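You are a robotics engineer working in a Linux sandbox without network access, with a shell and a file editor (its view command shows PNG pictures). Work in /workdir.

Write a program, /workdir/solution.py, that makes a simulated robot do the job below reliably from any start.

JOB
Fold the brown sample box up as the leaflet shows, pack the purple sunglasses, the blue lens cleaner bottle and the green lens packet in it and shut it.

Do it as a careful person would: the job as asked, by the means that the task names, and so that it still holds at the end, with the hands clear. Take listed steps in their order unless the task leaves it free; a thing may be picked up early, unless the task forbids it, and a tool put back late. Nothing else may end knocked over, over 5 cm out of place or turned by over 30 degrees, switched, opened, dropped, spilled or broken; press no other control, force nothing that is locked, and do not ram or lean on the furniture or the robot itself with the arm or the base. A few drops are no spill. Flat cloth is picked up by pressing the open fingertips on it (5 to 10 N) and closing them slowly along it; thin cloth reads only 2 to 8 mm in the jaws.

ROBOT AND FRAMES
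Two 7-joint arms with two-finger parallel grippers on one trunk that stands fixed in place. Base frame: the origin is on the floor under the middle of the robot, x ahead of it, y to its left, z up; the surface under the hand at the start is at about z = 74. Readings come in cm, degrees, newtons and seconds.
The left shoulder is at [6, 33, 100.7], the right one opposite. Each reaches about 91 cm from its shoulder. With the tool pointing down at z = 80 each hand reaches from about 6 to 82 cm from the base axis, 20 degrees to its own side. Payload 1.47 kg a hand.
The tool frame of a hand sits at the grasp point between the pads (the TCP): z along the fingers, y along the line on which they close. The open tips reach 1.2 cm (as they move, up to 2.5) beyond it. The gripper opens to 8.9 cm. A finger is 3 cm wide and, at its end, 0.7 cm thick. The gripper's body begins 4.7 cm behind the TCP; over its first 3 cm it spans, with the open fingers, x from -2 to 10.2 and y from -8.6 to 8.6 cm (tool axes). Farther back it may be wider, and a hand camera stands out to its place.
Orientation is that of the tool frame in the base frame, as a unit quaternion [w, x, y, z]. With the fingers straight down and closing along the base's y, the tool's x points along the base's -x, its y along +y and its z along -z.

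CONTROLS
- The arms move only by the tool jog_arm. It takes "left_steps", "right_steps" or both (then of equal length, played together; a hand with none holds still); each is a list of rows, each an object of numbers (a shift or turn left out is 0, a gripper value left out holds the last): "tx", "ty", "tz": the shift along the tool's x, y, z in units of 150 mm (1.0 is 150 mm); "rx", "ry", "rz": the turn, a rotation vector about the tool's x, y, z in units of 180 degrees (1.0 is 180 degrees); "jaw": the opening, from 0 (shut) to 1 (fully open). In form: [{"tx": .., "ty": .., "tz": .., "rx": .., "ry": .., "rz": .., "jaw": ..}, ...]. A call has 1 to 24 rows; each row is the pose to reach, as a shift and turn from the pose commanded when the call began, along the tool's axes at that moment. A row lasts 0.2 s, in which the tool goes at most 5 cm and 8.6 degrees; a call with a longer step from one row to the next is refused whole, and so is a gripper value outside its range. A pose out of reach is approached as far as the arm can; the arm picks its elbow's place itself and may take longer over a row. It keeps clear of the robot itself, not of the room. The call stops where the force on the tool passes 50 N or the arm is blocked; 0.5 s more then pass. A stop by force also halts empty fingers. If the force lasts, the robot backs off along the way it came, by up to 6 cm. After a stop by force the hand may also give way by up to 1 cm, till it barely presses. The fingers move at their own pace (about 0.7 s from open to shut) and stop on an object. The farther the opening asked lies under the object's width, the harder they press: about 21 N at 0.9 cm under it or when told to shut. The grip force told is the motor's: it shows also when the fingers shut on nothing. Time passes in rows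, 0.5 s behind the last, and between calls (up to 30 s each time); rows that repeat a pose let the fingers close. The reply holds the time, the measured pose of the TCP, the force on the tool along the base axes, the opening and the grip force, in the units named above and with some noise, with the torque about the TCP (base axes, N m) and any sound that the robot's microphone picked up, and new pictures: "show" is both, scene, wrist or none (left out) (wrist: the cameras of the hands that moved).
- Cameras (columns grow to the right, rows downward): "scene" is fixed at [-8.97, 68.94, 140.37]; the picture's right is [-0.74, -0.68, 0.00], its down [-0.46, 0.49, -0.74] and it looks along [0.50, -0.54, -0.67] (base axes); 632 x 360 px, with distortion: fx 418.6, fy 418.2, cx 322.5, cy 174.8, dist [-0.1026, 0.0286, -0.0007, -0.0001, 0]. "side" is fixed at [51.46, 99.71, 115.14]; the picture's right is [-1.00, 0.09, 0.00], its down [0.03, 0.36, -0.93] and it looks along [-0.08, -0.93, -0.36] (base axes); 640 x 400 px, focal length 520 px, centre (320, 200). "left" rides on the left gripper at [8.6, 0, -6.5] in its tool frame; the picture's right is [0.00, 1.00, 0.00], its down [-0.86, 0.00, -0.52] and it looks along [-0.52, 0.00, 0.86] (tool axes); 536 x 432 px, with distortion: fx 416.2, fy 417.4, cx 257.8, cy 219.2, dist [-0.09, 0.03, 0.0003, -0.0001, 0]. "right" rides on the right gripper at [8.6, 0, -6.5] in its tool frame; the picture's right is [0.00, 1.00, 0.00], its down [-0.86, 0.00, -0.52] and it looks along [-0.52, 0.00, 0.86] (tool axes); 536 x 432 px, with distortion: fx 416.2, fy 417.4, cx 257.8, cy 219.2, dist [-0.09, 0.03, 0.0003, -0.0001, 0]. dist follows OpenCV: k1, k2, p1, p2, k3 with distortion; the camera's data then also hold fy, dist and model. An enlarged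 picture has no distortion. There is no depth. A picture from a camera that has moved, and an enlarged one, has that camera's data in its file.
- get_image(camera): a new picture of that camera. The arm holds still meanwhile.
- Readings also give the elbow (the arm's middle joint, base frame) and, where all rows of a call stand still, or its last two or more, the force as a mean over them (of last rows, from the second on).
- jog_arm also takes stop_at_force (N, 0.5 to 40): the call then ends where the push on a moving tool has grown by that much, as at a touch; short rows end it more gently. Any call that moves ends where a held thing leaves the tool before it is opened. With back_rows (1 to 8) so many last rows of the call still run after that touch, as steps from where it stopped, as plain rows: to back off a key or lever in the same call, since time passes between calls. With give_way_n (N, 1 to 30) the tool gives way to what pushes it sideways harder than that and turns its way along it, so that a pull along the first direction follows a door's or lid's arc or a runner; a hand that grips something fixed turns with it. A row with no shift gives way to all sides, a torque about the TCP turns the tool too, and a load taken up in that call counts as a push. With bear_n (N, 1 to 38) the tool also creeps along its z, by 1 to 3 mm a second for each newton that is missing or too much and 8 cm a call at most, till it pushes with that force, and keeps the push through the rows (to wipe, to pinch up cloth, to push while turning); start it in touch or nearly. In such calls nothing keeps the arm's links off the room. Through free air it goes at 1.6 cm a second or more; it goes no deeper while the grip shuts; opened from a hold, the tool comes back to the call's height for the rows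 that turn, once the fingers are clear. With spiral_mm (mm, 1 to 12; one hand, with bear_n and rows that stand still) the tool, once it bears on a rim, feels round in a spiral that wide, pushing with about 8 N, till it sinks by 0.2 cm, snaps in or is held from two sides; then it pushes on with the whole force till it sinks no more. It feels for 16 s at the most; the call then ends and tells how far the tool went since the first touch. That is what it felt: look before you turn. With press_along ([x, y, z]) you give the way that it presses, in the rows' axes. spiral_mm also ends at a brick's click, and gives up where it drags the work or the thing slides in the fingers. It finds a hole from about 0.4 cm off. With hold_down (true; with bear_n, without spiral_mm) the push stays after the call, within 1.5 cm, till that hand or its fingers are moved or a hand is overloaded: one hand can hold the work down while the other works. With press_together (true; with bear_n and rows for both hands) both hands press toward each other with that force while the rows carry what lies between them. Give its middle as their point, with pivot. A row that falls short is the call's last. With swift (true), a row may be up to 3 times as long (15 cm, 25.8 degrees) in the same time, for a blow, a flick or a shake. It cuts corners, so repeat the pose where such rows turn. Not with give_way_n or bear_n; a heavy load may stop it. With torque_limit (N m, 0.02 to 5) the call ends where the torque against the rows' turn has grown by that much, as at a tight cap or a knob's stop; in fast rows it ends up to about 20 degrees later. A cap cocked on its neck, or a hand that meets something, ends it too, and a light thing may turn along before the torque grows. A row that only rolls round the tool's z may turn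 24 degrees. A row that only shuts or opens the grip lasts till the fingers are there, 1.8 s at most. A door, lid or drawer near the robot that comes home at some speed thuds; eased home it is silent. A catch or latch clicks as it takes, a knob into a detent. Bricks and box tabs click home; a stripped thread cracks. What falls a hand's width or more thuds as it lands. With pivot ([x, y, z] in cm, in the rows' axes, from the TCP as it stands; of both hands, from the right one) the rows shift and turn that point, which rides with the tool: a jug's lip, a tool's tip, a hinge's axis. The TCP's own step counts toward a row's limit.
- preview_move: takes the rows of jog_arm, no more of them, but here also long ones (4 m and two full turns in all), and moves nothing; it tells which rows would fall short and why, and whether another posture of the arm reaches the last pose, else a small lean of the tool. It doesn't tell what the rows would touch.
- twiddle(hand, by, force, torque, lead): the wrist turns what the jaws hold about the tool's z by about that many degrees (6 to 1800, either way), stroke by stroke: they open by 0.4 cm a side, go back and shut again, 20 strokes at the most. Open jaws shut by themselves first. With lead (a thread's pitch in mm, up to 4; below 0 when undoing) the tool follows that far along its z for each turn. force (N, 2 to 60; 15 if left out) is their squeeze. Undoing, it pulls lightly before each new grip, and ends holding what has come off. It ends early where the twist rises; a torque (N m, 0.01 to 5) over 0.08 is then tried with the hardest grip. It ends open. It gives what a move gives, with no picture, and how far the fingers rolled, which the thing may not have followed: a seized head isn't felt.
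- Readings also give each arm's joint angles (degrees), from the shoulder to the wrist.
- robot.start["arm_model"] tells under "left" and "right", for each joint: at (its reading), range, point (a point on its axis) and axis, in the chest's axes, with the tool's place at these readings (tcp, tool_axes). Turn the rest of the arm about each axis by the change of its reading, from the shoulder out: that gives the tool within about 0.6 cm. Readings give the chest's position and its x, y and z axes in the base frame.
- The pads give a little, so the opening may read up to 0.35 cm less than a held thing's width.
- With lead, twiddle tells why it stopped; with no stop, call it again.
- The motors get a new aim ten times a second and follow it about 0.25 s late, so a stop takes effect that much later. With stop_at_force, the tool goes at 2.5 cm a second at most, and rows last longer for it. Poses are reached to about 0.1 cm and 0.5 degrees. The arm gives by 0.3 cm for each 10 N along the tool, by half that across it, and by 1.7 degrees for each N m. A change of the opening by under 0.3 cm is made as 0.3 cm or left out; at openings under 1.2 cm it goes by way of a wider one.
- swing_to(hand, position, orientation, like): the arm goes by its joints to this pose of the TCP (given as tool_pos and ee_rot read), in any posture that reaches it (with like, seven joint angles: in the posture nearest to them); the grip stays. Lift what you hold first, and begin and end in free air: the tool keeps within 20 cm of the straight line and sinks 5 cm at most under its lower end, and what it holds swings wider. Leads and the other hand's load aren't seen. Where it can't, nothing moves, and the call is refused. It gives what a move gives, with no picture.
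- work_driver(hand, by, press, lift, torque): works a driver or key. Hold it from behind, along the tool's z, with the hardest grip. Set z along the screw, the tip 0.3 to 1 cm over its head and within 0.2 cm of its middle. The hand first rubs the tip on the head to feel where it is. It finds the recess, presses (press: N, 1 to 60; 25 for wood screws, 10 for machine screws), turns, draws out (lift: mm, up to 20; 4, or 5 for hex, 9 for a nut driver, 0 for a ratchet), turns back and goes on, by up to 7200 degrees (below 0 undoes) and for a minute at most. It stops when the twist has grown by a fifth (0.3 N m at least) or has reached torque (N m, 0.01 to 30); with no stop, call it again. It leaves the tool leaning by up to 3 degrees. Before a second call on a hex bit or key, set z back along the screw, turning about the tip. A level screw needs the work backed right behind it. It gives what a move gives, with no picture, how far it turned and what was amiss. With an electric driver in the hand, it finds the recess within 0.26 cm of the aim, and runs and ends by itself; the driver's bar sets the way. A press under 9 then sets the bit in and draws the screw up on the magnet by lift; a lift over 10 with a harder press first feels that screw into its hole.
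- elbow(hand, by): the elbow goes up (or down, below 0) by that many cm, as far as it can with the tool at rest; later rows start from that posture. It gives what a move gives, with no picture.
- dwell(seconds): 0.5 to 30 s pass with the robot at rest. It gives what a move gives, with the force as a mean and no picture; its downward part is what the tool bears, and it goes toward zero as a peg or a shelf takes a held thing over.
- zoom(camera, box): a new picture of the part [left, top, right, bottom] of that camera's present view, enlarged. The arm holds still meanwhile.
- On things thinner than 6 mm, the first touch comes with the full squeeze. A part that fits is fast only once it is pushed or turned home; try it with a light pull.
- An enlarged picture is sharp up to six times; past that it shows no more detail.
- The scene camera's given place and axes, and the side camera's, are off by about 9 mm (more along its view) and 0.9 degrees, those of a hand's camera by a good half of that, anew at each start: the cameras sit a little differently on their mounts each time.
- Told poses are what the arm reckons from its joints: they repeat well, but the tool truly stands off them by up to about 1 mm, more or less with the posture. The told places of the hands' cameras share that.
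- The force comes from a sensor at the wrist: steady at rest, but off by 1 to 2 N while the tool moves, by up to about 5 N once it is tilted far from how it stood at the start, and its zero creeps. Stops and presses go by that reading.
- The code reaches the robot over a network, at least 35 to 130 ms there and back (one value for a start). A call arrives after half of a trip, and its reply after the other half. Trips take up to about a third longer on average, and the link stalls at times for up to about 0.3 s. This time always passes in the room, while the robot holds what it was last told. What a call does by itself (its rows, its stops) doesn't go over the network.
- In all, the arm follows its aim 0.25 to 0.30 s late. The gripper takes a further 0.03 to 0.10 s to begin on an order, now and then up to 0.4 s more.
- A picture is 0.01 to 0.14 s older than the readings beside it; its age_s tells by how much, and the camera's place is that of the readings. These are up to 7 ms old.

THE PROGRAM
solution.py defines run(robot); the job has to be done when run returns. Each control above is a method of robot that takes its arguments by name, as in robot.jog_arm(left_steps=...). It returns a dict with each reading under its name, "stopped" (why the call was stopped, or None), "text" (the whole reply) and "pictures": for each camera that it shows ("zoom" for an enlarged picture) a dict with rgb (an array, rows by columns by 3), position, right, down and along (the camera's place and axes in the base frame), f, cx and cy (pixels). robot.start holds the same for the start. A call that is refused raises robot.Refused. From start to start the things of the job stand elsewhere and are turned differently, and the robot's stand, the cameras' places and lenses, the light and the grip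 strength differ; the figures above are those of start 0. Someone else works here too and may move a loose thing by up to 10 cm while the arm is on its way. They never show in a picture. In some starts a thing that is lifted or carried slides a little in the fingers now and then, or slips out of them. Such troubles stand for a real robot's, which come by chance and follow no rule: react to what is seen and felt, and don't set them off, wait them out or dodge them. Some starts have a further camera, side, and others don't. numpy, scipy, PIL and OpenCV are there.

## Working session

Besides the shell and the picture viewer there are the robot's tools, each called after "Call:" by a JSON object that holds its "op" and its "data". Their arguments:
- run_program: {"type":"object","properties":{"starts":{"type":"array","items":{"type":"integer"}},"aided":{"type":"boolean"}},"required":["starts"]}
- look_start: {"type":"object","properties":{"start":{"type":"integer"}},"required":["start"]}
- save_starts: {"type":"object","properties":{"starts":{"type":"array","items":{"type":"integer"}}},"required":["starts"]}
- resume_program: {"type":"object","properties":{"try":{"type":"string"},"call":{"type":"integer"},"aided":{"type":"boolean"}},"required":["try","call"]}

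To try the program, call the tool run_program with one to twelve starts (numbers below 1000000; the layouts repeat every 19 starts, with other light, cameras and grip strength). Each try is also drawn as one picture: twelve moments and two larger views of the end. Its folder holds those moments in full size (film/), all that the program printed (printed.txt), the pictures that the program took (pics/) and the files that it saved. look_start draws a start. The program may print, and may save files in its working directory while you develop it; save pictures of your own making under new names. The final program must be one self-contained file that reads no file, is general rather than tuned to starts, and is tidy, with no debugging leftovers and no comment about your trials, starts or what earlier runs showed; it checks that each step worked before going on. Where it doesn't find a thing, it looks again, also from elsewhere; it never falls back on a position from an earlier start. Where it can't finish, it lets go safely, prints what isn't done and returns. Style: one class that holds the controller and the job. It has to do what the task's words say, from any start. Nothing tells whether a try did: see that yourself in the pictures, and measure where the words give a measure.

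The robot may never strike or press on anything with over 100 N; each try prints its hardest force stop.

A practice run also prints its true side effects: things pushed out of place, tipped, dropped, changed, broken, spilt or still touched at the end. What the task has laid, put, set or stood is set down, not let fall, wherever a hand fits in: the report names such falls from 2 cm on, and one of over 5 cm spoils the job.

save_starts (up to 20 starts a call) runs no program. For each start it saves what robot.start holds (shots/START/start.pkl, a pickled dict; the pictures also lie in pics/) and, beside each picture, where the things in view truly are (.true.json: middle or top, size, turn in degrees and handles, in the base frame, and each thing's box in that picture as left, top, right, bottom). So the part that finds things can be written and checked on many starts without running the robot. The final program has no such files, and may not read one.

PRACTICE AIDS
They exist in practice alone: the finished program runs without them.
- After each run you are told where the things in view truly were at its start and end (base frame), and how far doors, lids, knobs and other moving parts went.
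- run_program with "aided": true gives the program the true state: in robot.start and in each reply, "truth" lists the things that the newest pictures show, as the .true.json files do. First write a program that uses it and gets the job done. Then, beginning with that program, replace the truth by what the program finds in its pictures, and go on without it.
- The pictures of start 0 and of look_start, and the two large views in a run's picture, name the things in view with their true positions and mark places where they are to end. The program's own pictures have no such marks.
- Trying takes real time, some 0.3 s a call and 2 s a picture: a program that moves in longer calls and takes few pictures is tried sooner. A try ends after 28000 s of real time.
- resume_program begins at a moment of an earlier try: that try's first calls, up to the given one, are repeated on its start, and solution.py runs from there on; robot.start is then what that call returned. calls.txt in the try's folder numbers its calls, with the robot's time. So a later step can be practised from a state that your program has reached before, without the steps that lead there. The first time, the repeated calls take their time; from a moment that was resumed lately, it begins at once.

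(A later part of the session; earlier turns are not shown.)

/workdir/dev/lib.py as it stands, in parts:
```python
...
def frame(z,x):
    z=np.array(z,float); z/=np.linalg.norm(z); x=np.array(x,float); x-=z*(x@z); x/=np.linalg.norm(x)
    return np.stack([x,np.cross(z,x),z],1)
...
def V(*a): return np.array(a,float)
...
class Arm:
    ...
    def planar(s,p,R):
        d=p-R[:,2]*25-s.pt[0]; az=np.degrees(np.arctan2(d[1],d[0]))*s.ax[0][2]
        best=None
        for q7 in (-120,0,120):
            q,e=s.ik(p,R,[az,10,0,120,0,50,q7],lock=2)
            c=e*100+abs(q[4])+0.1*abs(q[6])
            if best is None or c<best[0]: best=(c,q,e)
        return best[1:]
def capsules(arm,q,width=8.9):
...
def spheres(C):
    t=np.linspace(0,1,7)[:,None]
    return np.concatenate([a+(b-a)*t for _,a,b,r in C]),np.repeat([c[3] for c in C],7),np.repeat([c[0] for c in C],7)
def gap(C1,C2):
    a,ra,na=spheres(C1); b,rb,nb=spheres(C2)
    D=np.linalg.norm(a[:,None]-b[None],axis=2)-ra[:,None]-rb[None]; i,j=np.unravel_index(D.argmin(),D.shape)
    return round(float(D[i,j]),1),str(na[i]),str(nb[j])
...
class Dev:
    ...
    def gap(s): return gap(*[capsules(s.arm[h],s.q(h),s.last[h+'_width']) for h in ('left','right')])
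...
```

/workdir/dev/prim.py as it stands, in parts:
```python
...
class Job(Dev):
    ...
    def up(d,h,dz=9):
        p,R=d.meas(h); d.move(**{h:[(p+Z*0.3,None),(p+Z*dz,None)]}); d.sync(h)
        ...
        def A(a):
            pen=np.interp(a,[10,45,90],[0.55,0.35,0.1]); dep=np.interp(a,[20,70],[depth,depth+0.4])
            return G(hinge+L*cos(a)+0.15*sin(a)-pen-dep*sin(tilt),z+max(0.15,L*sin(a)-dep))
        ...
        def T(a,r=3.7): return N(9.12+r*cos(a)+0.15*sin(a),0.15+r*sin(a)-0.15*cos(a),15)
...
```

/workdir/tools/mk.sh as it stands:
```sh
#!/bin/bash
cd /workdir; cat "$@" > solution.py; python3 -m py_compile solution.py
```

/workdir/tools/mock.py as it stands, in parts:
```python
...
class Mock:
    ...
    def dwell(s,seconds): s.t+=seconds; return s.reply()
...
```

View /workdir/tmp/v.png

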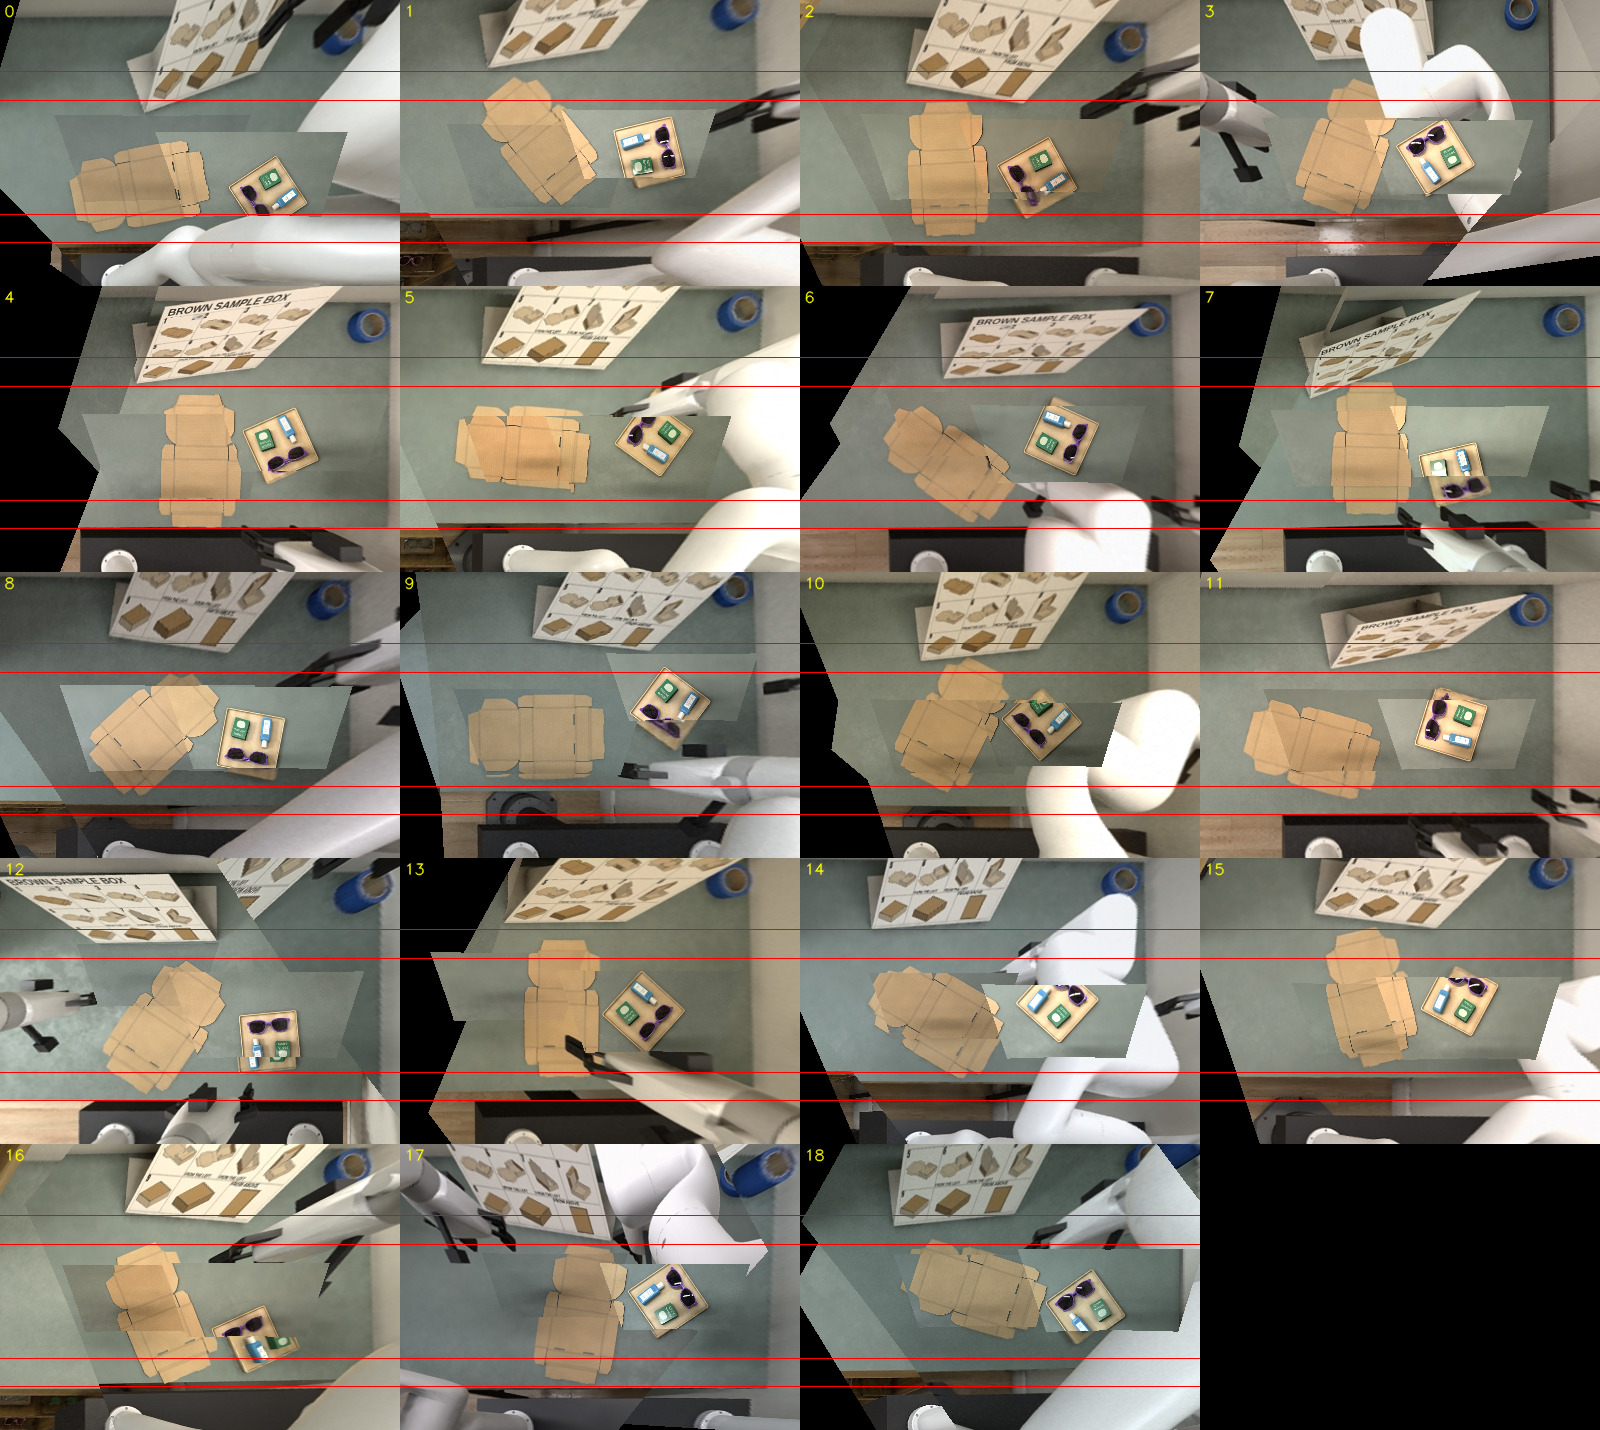

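```bash
mkdir -p /workdir/src && cd /workdir && cat > src/a_head.py <<'E'
"""Fold the sample box, pack the sunglasses, the bottle and the packet, and shut the lid.

Lengths are in cm and angles in degrees. The box frame has its origin on the table under the
middle of the box's floor, X toward the right side wall, Y toward the lid and Z up.
A pose is (position, rotation, jaw opening); None keeps the value last commanded.
"""
import cv2
import numpy as np
from scipy.spatial.transform import Rotation

X, Y, Z = np.eye(3)
HANDS = ('left', 'right')
SIDE_OF = {'left': -1, 'right': 1}
OTHER = {'left': 'right', 'right': 'left'}
FULL_OPEN = 8.88
TABLE_HEIGHT = 74.0


def vec(*values):
    return np.array(values, float)


def sin(angle):
    return np.sin(np.radians(angle))


def cos(angle):
    return np.cos(np.radians(angle))


def unit(v):
    return v / np.linalg.norm(v)


def wrap(angle, period=360):
    return (angle + period / 2) % period - period / 2


def turn(axis, angle):
    return Rotation.from_rotvec(unit(axis) * np.radians(angle)).as_matrix()


def tool(along, camera):
    """Tool axes with the fingers pointing along one direction and the camera toward another."""
    z = unit(along)
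    x = unit(camera - z * (camera @ z))
    return np.stack([x, np.cross(z, x), z], 1)


def down(camera, toward=None, lean=0):
    """Tool axes for fingers that point down, with the hand leaning toward a direction."""
    upright = tool(-Z, camera)
    return turn(np.cross(Z, toward), lean) @ upright if lean else upright


def reach(opening):
    """How far the fingertips stand beyond the TCP."""
    return float(np.interp(opening, [0, 0.81, 1.79, 3.61, 5.29, 7.08, FULL_OPEN],
                           [2.48, 2.54, 2.56, 2.48, 2.27, 1.89, 1.22]))

E
cat > src/c_motion.py <<'E'

class BoxJob:
    """The controller of both arms and the job itself."""

    def __init__(self, robot):
        self.robot = robot
        self.state = dict(robot.start)
        self.arms = robot.start.get('arm_model')
        self.aim = {hand: self.measured(hand) for hand in HANDS}
        self.table = TABLE_HEIGHT
        self.box = dict(x=0.0, y=0.0, yaw=-90.0, tilt=0.0, **dict.fromkeys(PANELS, 0.0))
        self.mount = {hand: np.zeros(6) for hand in HANDS}
        self.table_tint = {}
        self.clicks = 0

    # ---------------------------------------------------------------- arms

    def call(self, control, **arguments):
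        reply = getattr(self.robot, control)(**arguments)
        self.state.update(reply)
        for line in reply['text'].splitlines():
            if line.startswith('heard'):
                self.clicks += line.count('click')
        return reply

    def measured(self, hand):
        w, x, y, z = self.state[hand + '_ee_rot']
        return vec(*self.state[hand + '_tool_pos']), Rotation.from_quat([x, y, z, w]).as_matrix()

    def opening(self, hand):
        return self.state[hand + '_width']

    def force(self, hand):
        return vec(*self.state[hand + '_contact_force'])

    def settle(self, *hands):
        """Count later moves from where the hands truly are."""
        for hand in hands:
            self.aim[hand] = self.measured(hand)

    def wait(self, seconds):
        self.call('dwell', seconds=seconds)

    def kinematics(self, hand, joints):
        """The tool's place and axes, and the Jacobian per degree, at these joint angles."""
        arm = self.arms[hand]
        rotation, shift = np.eye(3), np.zeros(3)
        points, axes = [], []
        for point, axis, at, angle in zip(arm['point'], arm['axis'], arm['at'], joints):
            points.append(rotation @ point + shift)
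            axes.append(rotation @ axis)
            joint = turn(vec(*axis), angle - at)
            shift = shift + rotation @ (point - joint @ point)
            rotation = rotation @ joint
        tcp = rotation @ arm['tcp'] + shift
        jacobian = np.radians(np.vstack([np.cross(axes, tcp - points).T, 20 * np.transpose(axes)]))
        return tcp + self.state['chest position'], rotation @ np.transpose(arm['tool_axes']), jacobian

    def posture(self, hand, position, rotation):
        """Joint angles for a pose with the elbow straight above the line from shoulder to wrist."""
        arm = self.arms[hand]
        low, high = np.transpose(arm['range'])
        wrist = position - 25 * rotation[:, 2] - arm['point'][0] - self.state['chest position']
        heading = np.degrees(np.arctan2(wrist[1], wrist[0])) * arm['axis'][0][2]
        found = []
        for roll in (-120, 0, 120):
            joints = vec(heading, 10, 0, 120, 0, 50, roll)
            for _ in range(60):
                tcp, axes, jacobian = self.kinematics(hand, joints)
                error = np.r_[position - tcp, 20 * Rotation.from_matrix(rotation @ axes.T).as_rotvec()]
                if np.abs(error).max() < 0.01:
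                    break
                jacobian[:, 2] = 0
                change = jacobian.T @ np.linalg.solve(jacobian @ jacobian.T + 1e-3 * np.eye(6), error)
                joints = np.clip(joints + change * min(1, 15 / np.abs(change).max()), low, high)
            found.append((100 * np.abs(error).max() + abs(joints[4]) + 0.1 * abs(joints[6]), joints.tolist()))
        return min(found)[1]

    def swing(self, hand, pose):
        """Go through free air by the joints, into a well-behaved posture."""
        position, rotation, opening = pose
        x, y, z, w = Rotation.from_matrix(rotation).as_quat().tolist()
        reply = self.call('swing_to', hand=hand, position=position.tolist(), orientation=[w, x, y, z],
                          like=self.posture(hand, position, rotation))
        self.settle(hand)
        if reply['stopped']:
            raise RuntimeError(f'the {hand} arm was stopped on its way')
        if opening is not None and abs(opening - self.opening(hand)) > 0.3:
            self.move({hand: [(None, None, opening)]})

    def rows(self, paths, step):
        """Cut the hands' paths, which are played together, into steps that fit in a row."""
        rows = {hand: [] for hand in paths}
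        last = dict(self.aim)
        for index in range(max(map(len, paths.values()))):
            legs, count = {}, 1
            for hand, path in paths.items():
                position, rotation, opening = path[min(index, len(path) - 1)]
                shift = np.zeros(3) if position is None else position - last[hand][0]
                twist = np.zeros(3) if rotation is None else Rotation.from_matrix(last[hand][1].T @ rotation).as_rotvec()
                legs[hand] = shift, twist, opening
                count = max(count, np.linalg.norm(shift) / step, np.degrees(np.linalg.norm(twist)) / 7.5)
            count = int(np.ceil(count - 1e-6))
            for hand, (shift, twist, opening) in legs.items():
                position, rotation = last[hand]
                for part in np.arange(1, count + 1) / count:
                    last[hand] = position + shift * part, rotation @ Rotation.from_rotvec(twist * part).as_matrix()
                    rows[hand].append((*last[hand], opening))
        return rows

    def steps(self, hand, rows):
        """Rows in the form that jog_arm takes."""
        origin, axes = self.aim[hand]
        steps = []
        for position, rotation, opening in rows:
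            values = np.r_[axes.T @ (position - origin) / 15, Rotation.from_matrix(axes.T @ rotation).as_rotvec() / np.pi]
            steps.append(dict(zip(('tx', 'ty', 'tz', 'rx', 'ry', 'rz'), values.tolist())))
            if opening is not None:
                steps[-1]['jaw'] = float(np.clip(opening / FULL_OPEN, 0, 1))
        return steps

    def move(self, paths, step=4.0, **options):
        """Play {hand: poses}. Returns why the robot stopped early, or None."""
        rows = self.rows(paths, step)
        done, total = 0, len(next(iter(rows.values())))
        while done < total:
            reply = self.call('jog_arm', **options,
                              **{hand + '_steps': self.steps(hand, rows[hand][done:done + 24]) for hand in rows})
            if reply['stopped'] or 'bear_n' in options or 'short' in reply['text']:
                self.settle(*rows)
            else:
                self.aim.update({hand: rows[hand][:done + 24][-1][:2] for hand in rows})
            if reply['stopped']:
                return reply['stopped']
            done += 24
        return None

    def go(self, hand, *poses, **options):
        return self.move({hand: poses}, **options)

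E
cat > src/b_model.py <<'E'
PANELS = {}
E
cat > src/dbg.py <<'E'

import pickle, os, sys, time, traceback
np.set_printoptions(precision=2,suppress=True,linewidth=170)
class Dev(BoxJob):
    def __init__(s,robot):
        s.out={'log':[],'pics':[]}; s.T={}; s.keep(robot.start)
        if 'left_width' not in robot.start:
            robot.start={**robot.start,**robot.dwell(seconds=0.5)}
        super().__init__(robot)
    def keep(s,r):
        s.out['log'].append({k:v for k,v in r.items() if k not in ('pictures','arm_model')})
        for t in r.get('truth') or []: s.T[t['name'].replace('brown sample box ','')]=dict(t,clock=r.get('clock'))
    def call(s,control,**a):
        r=super().call(control,**a); s.keep(r); s.out['log'][-1]['control']=control
        for k,p in (r.get('pictures') or {}).items(): s.out['pics'].append(dict(p,camera=k,truth=dict(s.T),n=len(s.out['log'])-1,tag=getattr(s,'tag',''),box=dict(s.box)))
        x=s.extra()
        if x and not ('stop_at_force' in a and 'changed by as much' in x) and 'bear_n' not in a and control=='jog_arm' or (control=='swing_to' and r['stopped']): print('   !!',len(s.out['log'])-1,x[:160])
        return r
    def extra(s):
        return ' | '.join(l for l in s.state['text'].split('\n') if l and not l.startswith(('clock','left_','right_','chest')) and 'joints allow' not in l and 'stops so far' not in l)
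def run(robot):
    d=Dev(robot)
    try: main(d)
    except Exception: print(traceback.format_exc()[-700:])
    finally: pickle.dump(d.out,open('out.pkl','wb'))
E
cat > src/t1.py <<'E'
def main(d):
    d.swing('left',(vec(45,52,116),down(Y),FULL_OPEN))
    d.swing('right',(vec(45,-25,116),down(-Y),FULL_OPEN))
    for h in HANDS: d.call('get_image',camera=h)
    d.call('get_image',camera='scene')
E
python3 - <<'E'
import sys,pickle
sys.path.insert(0,'/workdir/dev')
from lib import *
# joint-interpolated swing check from every start posture
for n in range(19):
    st=pickle.load(open(f'/workdir/shots/{n}/start.pkl','rb')); A={h:Arm(st['arm_model'][h]) for h in ('left','right')}
    q={h:np.array(st[h+'_joint angles']) for h in A}; o=f'{n} '
    for h,p,c in (('left',V(45,52,116),V(0,1,0)),('right',V(45,-25,116),V(0,-1,0))):
        g,e=A[h].planar(p,frame([0,0,-1],c)); q0=q[h].copy(); w=(99,); ys=[]; xs=[]
        for t in np.linspace(0,1,25):
            q[h]=q0+(g-q0)*t; w=min(w,gap(*[capsules(A[k],q[k]) for k in A])); a,r,_=spheres(capsules(A[h],q[h])); ys.append((a[:,1]-r).min() if h=='right' else (a[:,1]+r).max()); xs.append((a[:,0]+r).max())
        o+=f'{h} {np.round(st[h+"_tool_pos"])} gap{w[0]} y {ys[0]:.0f}->{min(ys) if h=="right" else max(ys):.0f}->{ys[-1]:.0f} x{max(xs):.0f} | '
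    print(o)
print(q)
E
```

```text
0 left [ 42.  20. 108.] gap18.1 y 45->63->63 x58 | right [ 36. -14. 108.] gap38.2 y -51->-51->-45 x54 | 
1 left [ 39.  24. 107.] gap20.3 y 58->63->63 x54 | right [ 50.  -9. 100.] gap39.5 y -41->-45->-45 x59 | 
2 left [ 42.  19. 108.] gap13.2 y 47->63->63 x58 | right [ 45. -11. 102.] gap37.2 y -43->-45->-45 x57 | 
3 left [ 42.  19. 107.] gap15.5 y 56->63->63 x55 | right [ 44. -13. 103.] gap39.2 y -46->-46->-45 x57 | 
4 left [ 37.  11. 108.] gap27.8 y 46->63->63 x58 | right [ 47. -32. 104.] gap48.3 y -54->-54->-45 x56 | 
5 left [44. 26. 99.] gap20.0 y 48->63->63 x58 | right [ 38.  -9. 106.] gap33.9 y -46->-46->-45 x55 | 
6 left [53. 18. 98.] gap20.3 y 41->63->63 x63 | right [ 43. -16. 104.] gap42.6 y -52->-52->-45 x55 | 
7 left [ 42.  19. 104.] gap22.3 y 44->63->63 x58 | right [ 46. -20. 101.] gap47.8 y -57->-57->-45 x55 | 
8 left [ 42.  19. 108.] gap18.1 y 51->63->63 x57 | right [ 43. -17. 107.] gap41.2 y -47->-47->-45 x56 | 
9 left [ 41.  21. 108.] gap34.7 y 48->63->63 x57 | right [ 61. -25.  99.] gap46.9 y -49->-49->-45 x67 | 
10 left [ 42.  20. 103.] gap16.5 y 49->63->63 x58 | right [ 44. -13.  98.] gap39.3 y -44->-45->-45 x57 | 
11 left [ 42.  19. 107.] gap18.3 y 44->63->63 x58 | right [ 43. -16. 101.] gap41.1 y -47->-47->-45 x56 | 
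12 left [61. 22. 97.] gap28.5 y 44->63->63 x68 | right [ 42. -19. 108.] gap43.4 y -51->-51->-45 x55 | 
13 left [ 55.  36. 100.] gap34.8 y 57->63->63 x62 | right [ 44. -14. 106.] gap39.3 y -46->-46->-45 x56 | 
14 left [49. 24. 99.] gap26.2 y 42->63->63 x60 | right [ 42. -19. 102.] gap42.2 y -47->-47->-45 x56 | 
15 left [ 44.  14. 101.] gap17.8 y 42->63->63 x60 | right [ 42. -20. 107.] gap44.1 y -52->-52->-45 x55 | 
16 left [47. 26. 99.] gap20.7 y 54->63->63 x56 | right [ 45. -12. 103.] gap38.1 y -44->-45->-45 x57 | 
17 left [52. 20. 98.] gap25.0 y 48->63->63 x63 | right [ 47. -22.  99.] gap48.1 y -50->-50->-45 x57 | 
18 left [ 48.  12. 102.] gap30.2 y 41->63->63 x62 | right [ 47. -35. 107.] gap39.6 y -44->-45->-45 x54 | 
{'left': array([-25.96,  -5.91,   0.  ,  91.62,   0.  ,  94.29,  64.05]), 'right': array([ 11.58, -12.8 ,   0.  ,  98.58,  -0.01,  94.22, 101.59])}
```

```bash
cd /workdir && tools/mk.sh src/a_head.py src/b_model.py src/c_motion.py src/dbg.py src/t1.py
```

```text
(no output)
```

Call:
{"op": "run_program", "data": {"starts": [0,1,2,3,4,5,6,7,8,9,10,11], "aided": true}}

```text
start 0: the program ran to its end; ended at 11 s after 5 calls; force stops 0; side effects: none; picture: runs/038_start0/film.png
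truly, at the start (base frame, cm): brown sample box middle [40.6, 20.2, 74.1], turned 11.0 degrees; purple sunglasses middle [34.0, -14.5, 76.3], turned 34.0 degrees; brown sample box inside top [40.5, 20.3, 74.3], turned 11.0 degrees; blue lens cleaner bottle middle [34.9, -24.1, 75.6], turned 38.0 degrees; green lens packet middle [42.0, -19.4, 75.4], turned 29.0 degrees; purple sunglasses inner arm middle [33.2, -13.9, 75.2], turned to -0.0 degrees (shut 0.0, open 86.0); purple sunglasses outer arm middle [33.7, -13.6, 74.8], turned to 0.6 degrees (shut 0.0, open 86.0); goods tray middle [36.7, -18.7, 74.5], turned 34.0 degrees; brown sample box back wall middle [38.7, 29.7, 74.1], turned to -0.0 degrees (shut 90.0, open 0.0); brown sample box front wall middle [42.4, 10.7, 74.1], turned to -0.0 degrees (shut 90.0, open 0.0); brown sample box right side middle [51.8, 22.4, 74.1], turned to 0.0 degrees (shut 90.0, open 0.0); brown sample box left side middle [29.4, 18.0, 74.1], turned to 0.0 degrees (shut 90.0, open 0.0); brown sample box wall top middle [42.9, 8.1, 74.1], turned to -0.0 degrees (shut 90.0, open 0.0); brown sample box right back ear middle [49.9, 31.8, 74.1], turned to 0.0 degrees (shut 90.0, open 0.0); brown sample box right front ear middle [53.7, 12.6, 74.1], turned to -0.0 degrees (shut 90.0, open 0.0); brown sample box inner wall middle [43.4, 5.6, 74.1], turned to 0.0 degrees (shut 90.0, open 0.0)
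truly, at the end (base frame, cm): brown sample box middle [40.6, 20.2, 74.1], turned 11.0 degrees; purple sunglasses middle [34.0, -14.5, 76.3], turned 34.0 degrees; brown sample box inside top [40.5, 20.3, 74.3], turned 11.0 degrees; blue lens cleaner bottle middle [34.9, -24.1, 75.6], turned 38.0 degrees; green lens packet middle [42.0, -19.4, 75.4], turned 29.0 degrees; goods tray middle [36.7, -18.7, 74.5], turned 34.0 degrees; brown sample box lid flap middle [35.3, 47.2, 74.1], turned to 0.0 degrees (shut 90.0, open 0.0); brown sample box right lid wing middle [47.1, 40.9, 74.1], turned to 0.0 degrees (shut 90.0, open 0.0); purple sunglasses inner arm middle [33.2, -13.9, 75.2], turned to -0.0 degrees (shut 0.0, open 86.0); purple sunglasses outer arm middle [33.7, -13.6, 74.8], turned to 0.6 degrees (shut 0.0, open 86.0); brown sample box lid middle [37.0, 38.6, 74.1], turned to 0.0 degrees (shut 90.0, open 0.0)
truly, parts that move: purple sunglasses inner arm turns from 0 (shut) to 86 (open) degrees: -0 at the start, -0 to -0 on the way, -0 at the end; purple sunglasses outer arm turns from 0 (shut) to 86 (open) degrees: 0.6 at the start, 0.6 to 0.6 on the way, 0.6 at the end; brown sample box back wall turns from 90 (shut) to 0 (open) degrees: -0 at the start, -0 to -0 on the way, -0 at the end; brown sample box front wall turns from 90 (shut) to 0 (open) degrees: -0 at the start, -0 to -0 on the way, -0 at the end; brown sample box right side turns from 90 (shut) to 0 (open) degrees: 0 at the start, 0 to 0 on the way, 0 at the end; brown sample box left side turns from 90 (shut) to 0 (open) degrees: 0 at the start, 0 to 0 on the way, 0 at the end; brown sample box wall top turns from 90 (shut) to 0 (open) degrees: -0 at the start, -0 to -0 on the way, -0 at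 the end; brown sample box right back ear turns from 90 (shut) to 0 (open) degrees: 0 at the start, 0 to 0 on the way, 0 at the end

start 1: the program ran to its end; ended at 11 s after 5 calls; force stops 0; side effects: none; picture: runs/038_start1/film.png
truly, at the start (base frame, cm): brown sample box middle [52.1, 23.2, 74.1], turned -51.0 degrees; purple sunglasses middle [53.1, -16.9, 76.3], turned -165.0 degrees; brown sample box inside top [52.3, 23.3, 74.3], turned -51.0 degrees; blue lens cleaner bottle middle [55.4, -7.6, 75.6], turned -162.0 degrees; green lens packet middle [47.2, -9.7, 75.4], turned -171.0 degrees; goods tray middle [51.9, -12.1, 74.5], turned -166.0 degrees; purple sunglasses inner arm middle [53.7, -17.8, 75.2], turned to -0.0 degrees (shut 0.0, open 86.0); purple sunglasses outer arm middle [53.0, -17.9, 74.8], turned to 0.6 degrees (shut 0.0, open 86.0); brown sample box right front ear middle [51.7, 8.1, 74.1], turned to -0.0 degrees (shut 90.0, open 0.0); brown sample box left front ear middle [37.2, 25.7, 74.1], turned to -0.0 degrees (shut 90.0, open 0.0); brown sample box front wall middle [44.7, 17.0, 74.1], turned to -0.0 degrees (shut 90.0, open 0.0); brown sample box left side middle [44.9, 32.0, 74.1], turned to 0.0 degrees (shut 90.0, open 0.0); brown sample box wall top middle [42.7, 15.4, 74.1], turned to -0.0 degrees (shut 90.0, open 0.0); brown sample box inner wall middle [40.7, 13.8, 74.1], turned to 0.0 degrees (shut 90.0, open 0.0); brown sample box right side middle [59.4, 14.4, 74.1], turned to 0.0 degrees (shut 90.0, open 0.0); brown sample box left back ear middle [52.3, 38.1, 74.1], turned to 0.0 degrees (shut 90.0, open 0.0)
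truly, at the end (base frame, cm): brown sample box middle [52.1, 23.2, 74.1], turned -51.0 degrees; purple sunglasses middle [53.1, -16.9, 76.3], turned -165.0 degrees; brown sample box inside top [52.3, 23.3, 74.3], turned -51.0 degrees; blue lens cleaner bottle middle [55.4, -7.6, 75.6], turned -162.0 degrees; green lens packet middle [47.2, -9.7, 75.4], turned -171.0 degrees; purple sunglasses inner arm middle [53.7, -17.8, 75.2], turned to -0.0 degrees (shut 0.0, open 86.0); purple sunglasses outer arm middle [53.0, -17.9, 74.8], turned to 0.6 degrees (shut 0.0, open 86.0); goods tray middle [51.9, -12.1, 74.5], turned -166.0 degrees; brown sample box left back ear middle [52.3, 38.1, 74.1], turned to 0.0 degrees (shut 90.0, open 0.0)
truly, parts that move: purple sunglasses inner arm turns from 0 (shut) to 86 (open) degrees: -0 at the start, -0 to -0 on the way, -0 at the end; purple sunglasses outer arm turns from 0 (shut) to 86 (open) degrees: 0.6 at the start, 0.6 to 0.6 on the way, 0.6 at the end; brown sample box right front ear turns from 90 (shut) to 0 (open) degrees: -0 at the start, -0 to -0 on the way, -0 at the end; brown sample box left front ear turns from 90 (shut) to 0 (open) degrees: -0 at the start, -0 to -0 on the way, -0 at the end; brown sample box front wall turns from 90 (shut) to 0 (open) degrees: -0 at the start, -0 to -0 on the way, -0 at the end; brown sample box left side turns from 90 (shut) to 0 (open) degrees: 0 at the start, 0 to 0 on the way, 0 at the end; brown sample box wall top turns from 90 (shut) to 0 (open) degrees: -0 at the start, -0 to -0 on the way, -0 at the end; brown sample box inner wall turns from 90 (shut) to 0 (open) degrees: 0 at the start, 0 to 0 on the way, 0 at the end

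start 2: the program ran to its end; ended at 11 s after 5 calls; force stops 0; side effects: none; picture: runs/038_start2/film.png
truly, at the start (base frame, cm): brown sample box middle [40.7, 22.7, 74.1], turned -87.0 degrees; purple sunglasses middle [40.6, -3.6, 76.3], turned 30.0 degrees; brown sample box inside top [40.8, 22.7, 74.3], turned -87.0 degrees; blue lens cleaner bottle middle [40.7, -13.1, 75.6], turned 33.0 degrees; green lens packet middle [48.2, -9.0, 75.4], turned 24.0 degrees; goods tray middle [42.9, -7.9, 74.5], turned 29.0 degrees; purple sunglasses inner arm middle [39.8, -2.9, 75.2], turned to -0.0 degrees (shut 0.0, open 86.0); purple sunglasses outer arm middle [40.3, -2.6, 74.8], turned to 0.6 degrees (shut 0.0, open 86.0); brown sample box right side middle [41.2, 11.3, 74.1], turned to 0.0 degrees (shut 90.0, open 0.0); brown sample box back wall middle [50.3, 23.1, 74.1], turned to -0.0 degrees (shut 90.0, open 0.0); brown sample box right back ear middle [50.8, 11.7, 74.1], turned to 0.0 degrees (shut 90.0, open 0.0); brown sample box front wall middle [31.0, 22.2, 74.1], turned to -0.0 degrees (shut 90.0, open 0.0); brown sample box right front ear middle [31.2, 10.8, 74.1], turned to -0.0 degrees (shut 90.0, open 0.0); brown sample box wall top middle [28.4, 22.1, 74.1], turned to -0.0 degrees (shut 90.0, open 0.0); brown sample box left side middle [40.2, 34.1, 74.1], turned to 0.0 degrees (shut 90.0, open 0.0); brown sample box inner wall middle [25.9, 22.0, 74.1], turned to 0.0 degrees (shut 90.0, open 0.0)
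truly, at the end (base frame, cm): brown sample box middle [40.7, 22.7, 74.1], turned -87.0 degrees; purple sunglasses middle [40.6, -3.6, 76.3], turned 30.0 degrees; brown sample box inside top [40.8, 22.7, 74.3], turned -87.0 degrees; blue lens cleaner bottle middle [40.7, -13.1, 75.6], turned 33.0 degrees; green lens packet middle [48.2, -9.0, 75.4], turned 24.0 degrees
truly, parts that move: purple sunglasses inner arm turns from 0 (shut) to 86 (open) degrees: -0 at the start, -0 to -0 on the way, -0 at the end; purple sunglasses outer arm turns from 0 (shut) to 86 (open) degrees: 0.6 at the start, 0.6 to 0.6 on the way, 0.6 at the end; brown sample box right side turns from 90 (shut) to 0 (open) degrees: 0 at the start, 0 to 0 on the way, 0 at the end; brown sample box back wall turns from 90 (shut) to 0 (open) degrees: -0 at the start, -0 to -0 on the way, -0 at the end; brown sample box right back ear turns from 90 (shut) to 0 (open) degrees: 0 at the start, 0 to 0 on the way, 0 at the end; brown sample box front wall turns from 90 (shut) to 0 (open) degrees: -0 at the start, -0 to -0 on the way, -0 at the end; brown sample box right front ear turns from 90 (shut) to 0 (open) degrees: -0 at the start, -0 to -0 on the way, -0 at the end; brown sample box wall top turns from 90 (shut) to 0 (open) degrees: -0 at the start, -0 to -0 on the way, -0 at the end

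start 3: the program ran to its end; ended at 11 s after 5 calls; force stops 0; side effects: none; picture: runs/038_start3/film.png
truly, at the start (base frame, cm): brown sample box middle [49.2, 25.2, 74.1], turned -111.0 degrees; purple sunglasses middle [54.6, -5.0, 76.3], turned -58.0 degrees; brown sample box inside top [49.3, 25.1, 74.3], turned -111.0 degrees; blue lens cleaner bottle middle [45.1, -5.5, 75.6], turned -54.0 degrees; green lens packet middle [49.5, -12.8, 75.4], turned -63.0 degrees; goods tray middle [50.4, -7.5, 74.5], turned -58.0 degrees; purple sunglasses inner arm middle [55.3, -4.1, 75.2], turned to -0.0 degrees (shut 0.0, open 86.0); purple sunglasses outer arm middle [55.6, -4.7, 74.8], turned to 0.6 degrees (shut 0.0, open 86.0); brown sample box right side middle [45.2, 14.5, 74.1], turned to 0.0 degrees (shut 90.0, open 0.0); brown sample box right front ear middle [35.9, 18.0, 74.1], turned to -0.0 degrees (shut 90.0, open 0.0); brown sample box front wall middle [40.1, 28.6, 74.1], turned to -0.0 degrees (shut 90.0, open 0.0); brown sample box wall top middle [37.7, 29.5, 74.1], turned to -0.0 degrees (shut 90.0, open 0.0); brown sample box inner wall middle [35.3, 30.4, 74.1], turned to 0.0 degrees (shut 90.0, open 0.0); brown sample box right back ear middle [54.2, 11.1, 74.1], turned to 0.0 degrees (shut 90.0, open 0.0); brown sample box back wall middle [58.2, 21.8, 74.1], turned to -0.0 degrees (shut 90.0, open 0.0); brown sample box left side middle [53.2, 35.9, 74.1], turned to 0.0 degrees (shut 90.0, open 0.0)
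truly, at the end (base frame, cm): brown sample box middle [49.2, 25.2, 74.1], turned -111.0 degrees; purple sunglasses middle [54.6, -5.0, 76.3], turned -58.0 degrees; brown sample box inside top [49.3, 25.1, 74.3], turned -111.0 degrees; blue lens cleaner bottle middle [45.1, -5.5, 75.6], turned -54.0 degrees; green lens packet middle [49.5, -12.8, 75.4], turned -63.0 degrees; brown sample box left front ear middle [43.9, 39.3, 74.1], turned to -0.0 degrees (shut 90.0, open 0.0)
truly, parts that move: purple sunglasses inner arm turns from 0 (shut) to 86 (open) degrees: -0 at the start, -0 to -0 on the way, -0 at the end; purple sunglasses outer arm turns from 0 (shut) to 86 (open) degrees: 0.6 at the start, 0.6 to 0.6 on the way, 0.6 at the end; brown sample box right side turns from 90 (shut) to 0 (open) degrees: 0 at the start, 0 to 0 on the way, 0 at the end; brown sample box right front ear turns from 90 (shut) to 0 (open) degrees: -0 at the start, -0 to -0 on the way, -0 at the end; brown sample box front wall turns from 90 (shut) to 0 (open) degrees: -0 at the start, -0 to -0 on the way, -0 at the end; brown sample box wall top turns from 90 (shut) to 0 (open) degrees: -0 at the start, -0 to -0 on the way, -0 at the end; brown sample box inner wall turns from 90 (shut) to 0 (open) degrees: 0 at the start, 0 to 0 on the way, 0 at the end; brown sample box right back ear turns from 90 (shut) to 0 (open) degrees: 0 at the start, 0 to 0 on the way, 0 at the end

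start 4: the program ran to its end; ended at 11 s after 5 calls; force stops 0; side effects: none; picture: runs/038_start4/film.png
truly, at the start (base frame, cm): brown sample box middle [37.3, 5.5, 74.1], turned -91.0 degrees; purple sunglasses middle [44.3, -25.6, 76.3], turned 115.0 degrees; brown sample box inside top [37.5, 5.5, 74.3], turned -91.0 degrees; blue lens cleaner bottle middle [53.9, -26.3, 75.6], turned 118.0 degrees; green lens packet middle [50.3, -18.5, 75.4], turned 109.0 degrees; purple sunglasses inner arm middle [43.5, -26.4, 75.2], turned to -0.0 degrees (shut 0.0, open 86.0); purple sunglasses outer arm middle [43.3, -25.8, 74.8], turned to 0.6 degrees (shut 0.0, open 86.0); goods tray middle [48.8, -23.6, 74.5], turned 114.0 degrees; brown sample box left side middle [37.5, 16.9, 74.1], turned to 0.0 degrees (shut 90.0, open 0.0); brown sample box left back ear middle [47.1, 16.7, 74.1], turned to 0.0 degrees (shut 90.0, open 0.0); brown sample box back wall middle [47.0, 5.3, 74.1], turned to -0.0 degrees (shut 90.0, open 0.0); brown sample box front wall middle [27.6, 5.6, 74.1], turned to -0.0 degrees (shut 90.0, open 0.0); brown sample box left front ear middle [27.5, 17.0, 74.1], turned to -0.0 degrees (shut 90.0, open 0.0); brown sample box wall top middle [25.0, 5.6, 74.1], turned to -0.0 degrees (shut 90.0, open 0.0); brown sample box inner wall middle [22.5, 5.7, 74.1], turned to 0.0 degrees (shut 90.0, open 0.0); brown sample box right side middle [37.1, -6.0, 74.1], turned to 0.0 degrees (shut 90.0, open 0.0)
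truly, at the end (base frame, cm): brown sample box middle [37.3, 5.5, 74.1], turned -91.0 degrees; purple sunglasses middle [44.3, -25.6, 76.3], turned 115.0 degrees; brown sample box inside top [37.5, 5.5, 74.3], turned -91.0 degrees; blue lens cleaner bottle middle [53.9, -26.3, 75.6], turned 118.0 degrees; green lens packet middle [50.3, -18.5, 75.4], turned 109.0 degrees; purple sunglasses inner arm middle [43.5, -26.4, 75.2], turned to -0.0 degrees (shut 0.0, open 86.0); purple sunglasses outer arm middle [43.3, -25.8, 74.8], turned to 0.6 degrees (shut 0.0, open 86.0); goods tray middle [48.8, -23.6, 74.5], turned 114.0 degrees
truly, parts that move: purple sunglasses inner arm turns from 0 (shut) to 86 (open) degrees: -0 at the start, -0 to -0 on the way, -0 at the end; purple sunglasses outer arm turns from 0 (shut) to 86 (open) degrees: 0.6 at the start, 0.6 to 0.6 on the way, 0.6 at the end; brown sample box left side turns from 90 (shut) to 0 (open) degrees: 0 at the start, 0 to 0 on the way, 0 at the end; brown sample box left back ear turns from 90 (shut) to 0 (open) degrees: 0 at the start, 0 to 0 on the way, 0 at the end; brown sample box back wall turns from 90 (shut) to 0 (open) degrees: -0 at the start, -0 to -0 on the way, -0 at the end; brown sample box front wall turns from 90 (shut) to 0 (open) degrees: -0 at the start, -0 to -0 on the way, -0 at the end; brown sample box left front ear turns from 90 (shut) to 0 (open) degrees: -0 at the start, -0 to -0 on the way, -0 at the end; brown sample box wall top turns from 90 (shut) to 0 (open) degrees: -0 at the start, -0 to -0 on the way, -0 at the end

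start 5: the program ran to its end; ended at 11 s after 5 calls; force stops 0; side effects: none; picture: runs/038_start5/film.png
truly, at the start (base frame, cm): brown sample box middle [46.0, 26.7, 74.1], turned -4.0 degrees; purple sunglasses middle [55.0, -9.7, 76.3], turned -35.0 degrees; brown sample box inside top [46.0, 26.9, 74.3], turned -4.0 degrees; blue lens cleaner bottle middle [46.4, -14.0, 75.6], turned -31.0 degrees; green lens packet middle [53.3, -18.9, 75.4], turned -40.0 degrees; brown sample box front wall middle [45.3, 17.0, 74.1], turned to -0.0 degrees (shut 90.0, open 0.0); brown sample box left side middle [34.6, 27.6, 74.1], turned to 0.0 degrees (shut 90.0, open 0.0); brown sample box back wall middle [46.8, 36.3, 74.1], turned to -0.0 degrees (shut 90.0, open 0.0); brown sample box wall top middle [45.1, 14.5, 74.1], turned to -0.0 degrees (shut 90.0, open 0.0); brown sample box left front ear middle [33.9, 17.7, 74.1], turned to -0.0 degrees (shut 90.0, open 0.0); brown sample box right side middle [57.4, 25.8, 74.1], turned to 0.0 degrees (shut 90.0, open 0.0); brown sample box inner wall middle [44.9, 11.9, 74.1], turned to 0.0 degrees (shut 90.0, open 0.0); brown sample box left back ear middle [35.4, 37.2, 74.1], turned to 0.0 degrees (shut 90.0, open 0.0); brown sample box right front ear middle [56.6, 15.9, 74.1], turned to -0.0 degrees (shut 90.0, open 0.0); brown sample box right back ear middle [58.1, 35.4, 74.1], turned to 0.0 degrees (shut 90.0, open 0.0); brown sample box lid middle [47.5, 45.5, 74.1], turned to 0.0 degrees (shut 90.0, open 0.0)
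truly, at the end (base frame, cm): brown sample box middle [46.0, 26.7, 74.1], turned -4.0 degrees; purple sunglasses middle [55.0, -9.7, 76.3], turned -35.0 degrees; brown sample box inside top [46.0, 26.9, 74.3], turned -4.0 degrees; blue lens cleaner bottle middle [46.4, -14.0, 75.6], turned -31.0 degrees; green lens packet middle [53.3, -18.9, 75.4], turned -40.0 degrees; brown sample box lid flap middle [48.2, 54.1, 74.1], turned to 0.0 degrees (shut 90.0, open 0.0); brown sample box lid middle [47.5, 45.5, 74.1], turned to 0.0 degrees (shut 90.0, open 0.0); brown sample box left lid wing middle [37.1, 46.6, 74.1], turned to 0.0 degrees (shut 90.0, open 0.0); goods tray middle [52.1, -13.7, 74.5], turned -35.0 degrees; brown sample box right lid wing middle [57.9, 44.9, 74.1], turned to 0.0 degrees (shut 90.0, open 0.0); brown sample box back wall middle [46.8, 36.3, 74.1], turned to -0.0 degrees (shut 90.0, open 0.0)
truly, parts that move: brown sample box front wall turns from 90 (shut) to 0 (open) degrees: -0 at the start, -0 to -0 on the way, -0 at the end; brown sample box left side turns from 90 (shut) to 0 (open) degrees: 0 at the start, 0 to 0 on the way, 0 at the end; brown sample box back wall turns from 90 (shut) to 0 (open) degrees: -0 at the start, -0 to -0 on the way, -0 at the end; brown sample box wall top turns from 90 (shut) to 0 (open) degrees: -0 at the start, -0 to -0 on the way, -0 at the end; brown sample box left front ear turns from 90 (shut) to 0 (open) degrees: -0 at the start, -0 to -0 on the way, -0 at the end; brown sample box right side turns from 90 (shut) to 0 (open) degrees: 0 at the start, 0 to 0 on the way, 0 at the end; brown sample box inner wall turns from 90 (shut) to 0 (open) degrees: 0 at the start, 0 to 0 on the way, 0 at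 the end; brown sample box left back ear turns from 90 (shut) to 0 (open) degrees: 0 at the start, 0 to 0 on the way, 0 at the end

start 6: the program ran to its end; ended at 11 s after 5 calls; force stops 0; side effects: none; picture: runs/038_start6/film.png
truly, at the start (base frame, cm): brown sample box middle [39.5, 20.3, 74.1], turned -36.0 degrees; purple sunglasses middle [49.9, -20.3, 76.3], turned 156.0 degrees; brown sample box inside top [39.6, 20.5, 74.3], turned -36.0 degrees; blue lens cleaner bottle middle [57.4, -14.4, 75.6], turned 160.0 degrees; green lens packet middle [49.7, -10.9, 75.4], turned 151.0 degrees; brown sample box right back ear middle [54.4, 21.3, 74.1], turned to 0.0 degrees (shut 90.0, open 0.0); brown sample box right side middle [48.7, 13.5, 74.1], turned to 0.0 degrees (shut 90.0, open 0.0); brown sample box back wall middle [45.3, 28.1, 74.1], turned to -0.0 degrees (shut 90.0, open 0.0); brown sample box right lid wing middle [59.3, 29.5, 74.1], turned to 0.0 degrees (shut 90.0, open 0.0); brown sample box right front ear middle [42.8, 5.6, 74.1], turned to -0.0 degrees (shut 90.0, open 0.0); brown sample box lid middle [50.7, 35.5, 74.1], turned to 0.0 degrees (shut 90.0, open 0.0); purple sunglasses inner arm middle [49.7, -21.3, 75.2], turned to -0.0 degrees (shut 0.0, open 86.0); purple sunglasses outer arm middle [49.2, -21.0, 74.8], turned to 0.6 degrees (shut 0.0, open 86.0); goods tray middle [51.9, -15.8, 74.5], turned 156.0 degrees; brown sample box front wall middle [33.8, 12.5, 74.1], turned to -0.0 degrees (shut 90.0, open 0.0); brown sample box wall top middle [32.2, 10.5, 74.1], turned to -0.0 degrees (shut 90.0, open 0.0)
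truly, at the end (base frame, cm): brown sample box middle [39.5, 20.3, 74.1], turned -36.0 degrees; purple sunglasses middle [49.9, -20.3, 76.3], turned 156.0 degrees; brown sample box inside top [39.6, 20.5, 74.3], turned -36.0 degrees; blue lens cleaner bottle middle [57.4, -14.4, 75.6], turned 160.0 degrees; green lens packet middle [49.7, -10.9, 75.4], turned 151.0 degrees; purple sunglasses inner arm middle [49.7, -21.3, 75.2], turned to -0.0 degrees (shut 0.0, open 86.0); purple sunglasses outer arm middle [49.2, -21.0, 74.8], turned to 0.6 degrees (shut 0.0, open 86.0); brown sample box left lid wing middle [42.5, 41.9, 74.1], turned to 0.0 degrees (shut 90.0, open 0.0); goods tray middle [51.9, -15.8, 74.5], turned 156.0 degrees; brown sample box lid flap middle [55.9, 42.5, 74.1], turned to 0.0 degrees (shut 90.0, open 0.0)
truly, parts that move: brown sample box right back ear turns from 90 (shut) to 0 (open) degrees: 0 at the start, 0 to 0 on the way, 0 at the end; brown sample box right side turns from 90 (shut) to 0 (open) degrees: 0 at the start, 0 to 0 on the way, 0 at the end; brown sample box back wall turns from 90 (shut) to 0 (open) degrees: -0 at the start, -0 to -0 on the way, -0 at the end; brown sample box right lid wing turns from 90 (shut) to 0 (open) degrees: 0 at the start, 0 to 0 on the way, 0 at the end; brown sample box right front ear turns from 90 (shut) to 0 (open) degrees: -0 at the start, -0 to -0 on the way, -0 at the end; brown sample box lid turns from 90 (shut) to 0 (open) degrees: 0 at the start, 0 to 0 on the way, 0 at the end; purple sunglasses inner arm turns from 0 (shut) to 86 (open) degrees: -0 at the start, -0 to -0 on the way, -0 at the end; purple sunglasses outer arm turns from 0 (shut) to 86 (open) degrees: 0.6 at the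 start, 0.6 to 0.6 on the way, 0.6 at the end

start 7: the program ran to its end; ended at 11 s after 5 calls; force stops 0; side effects: none; picture: runs/038_start7/film.png
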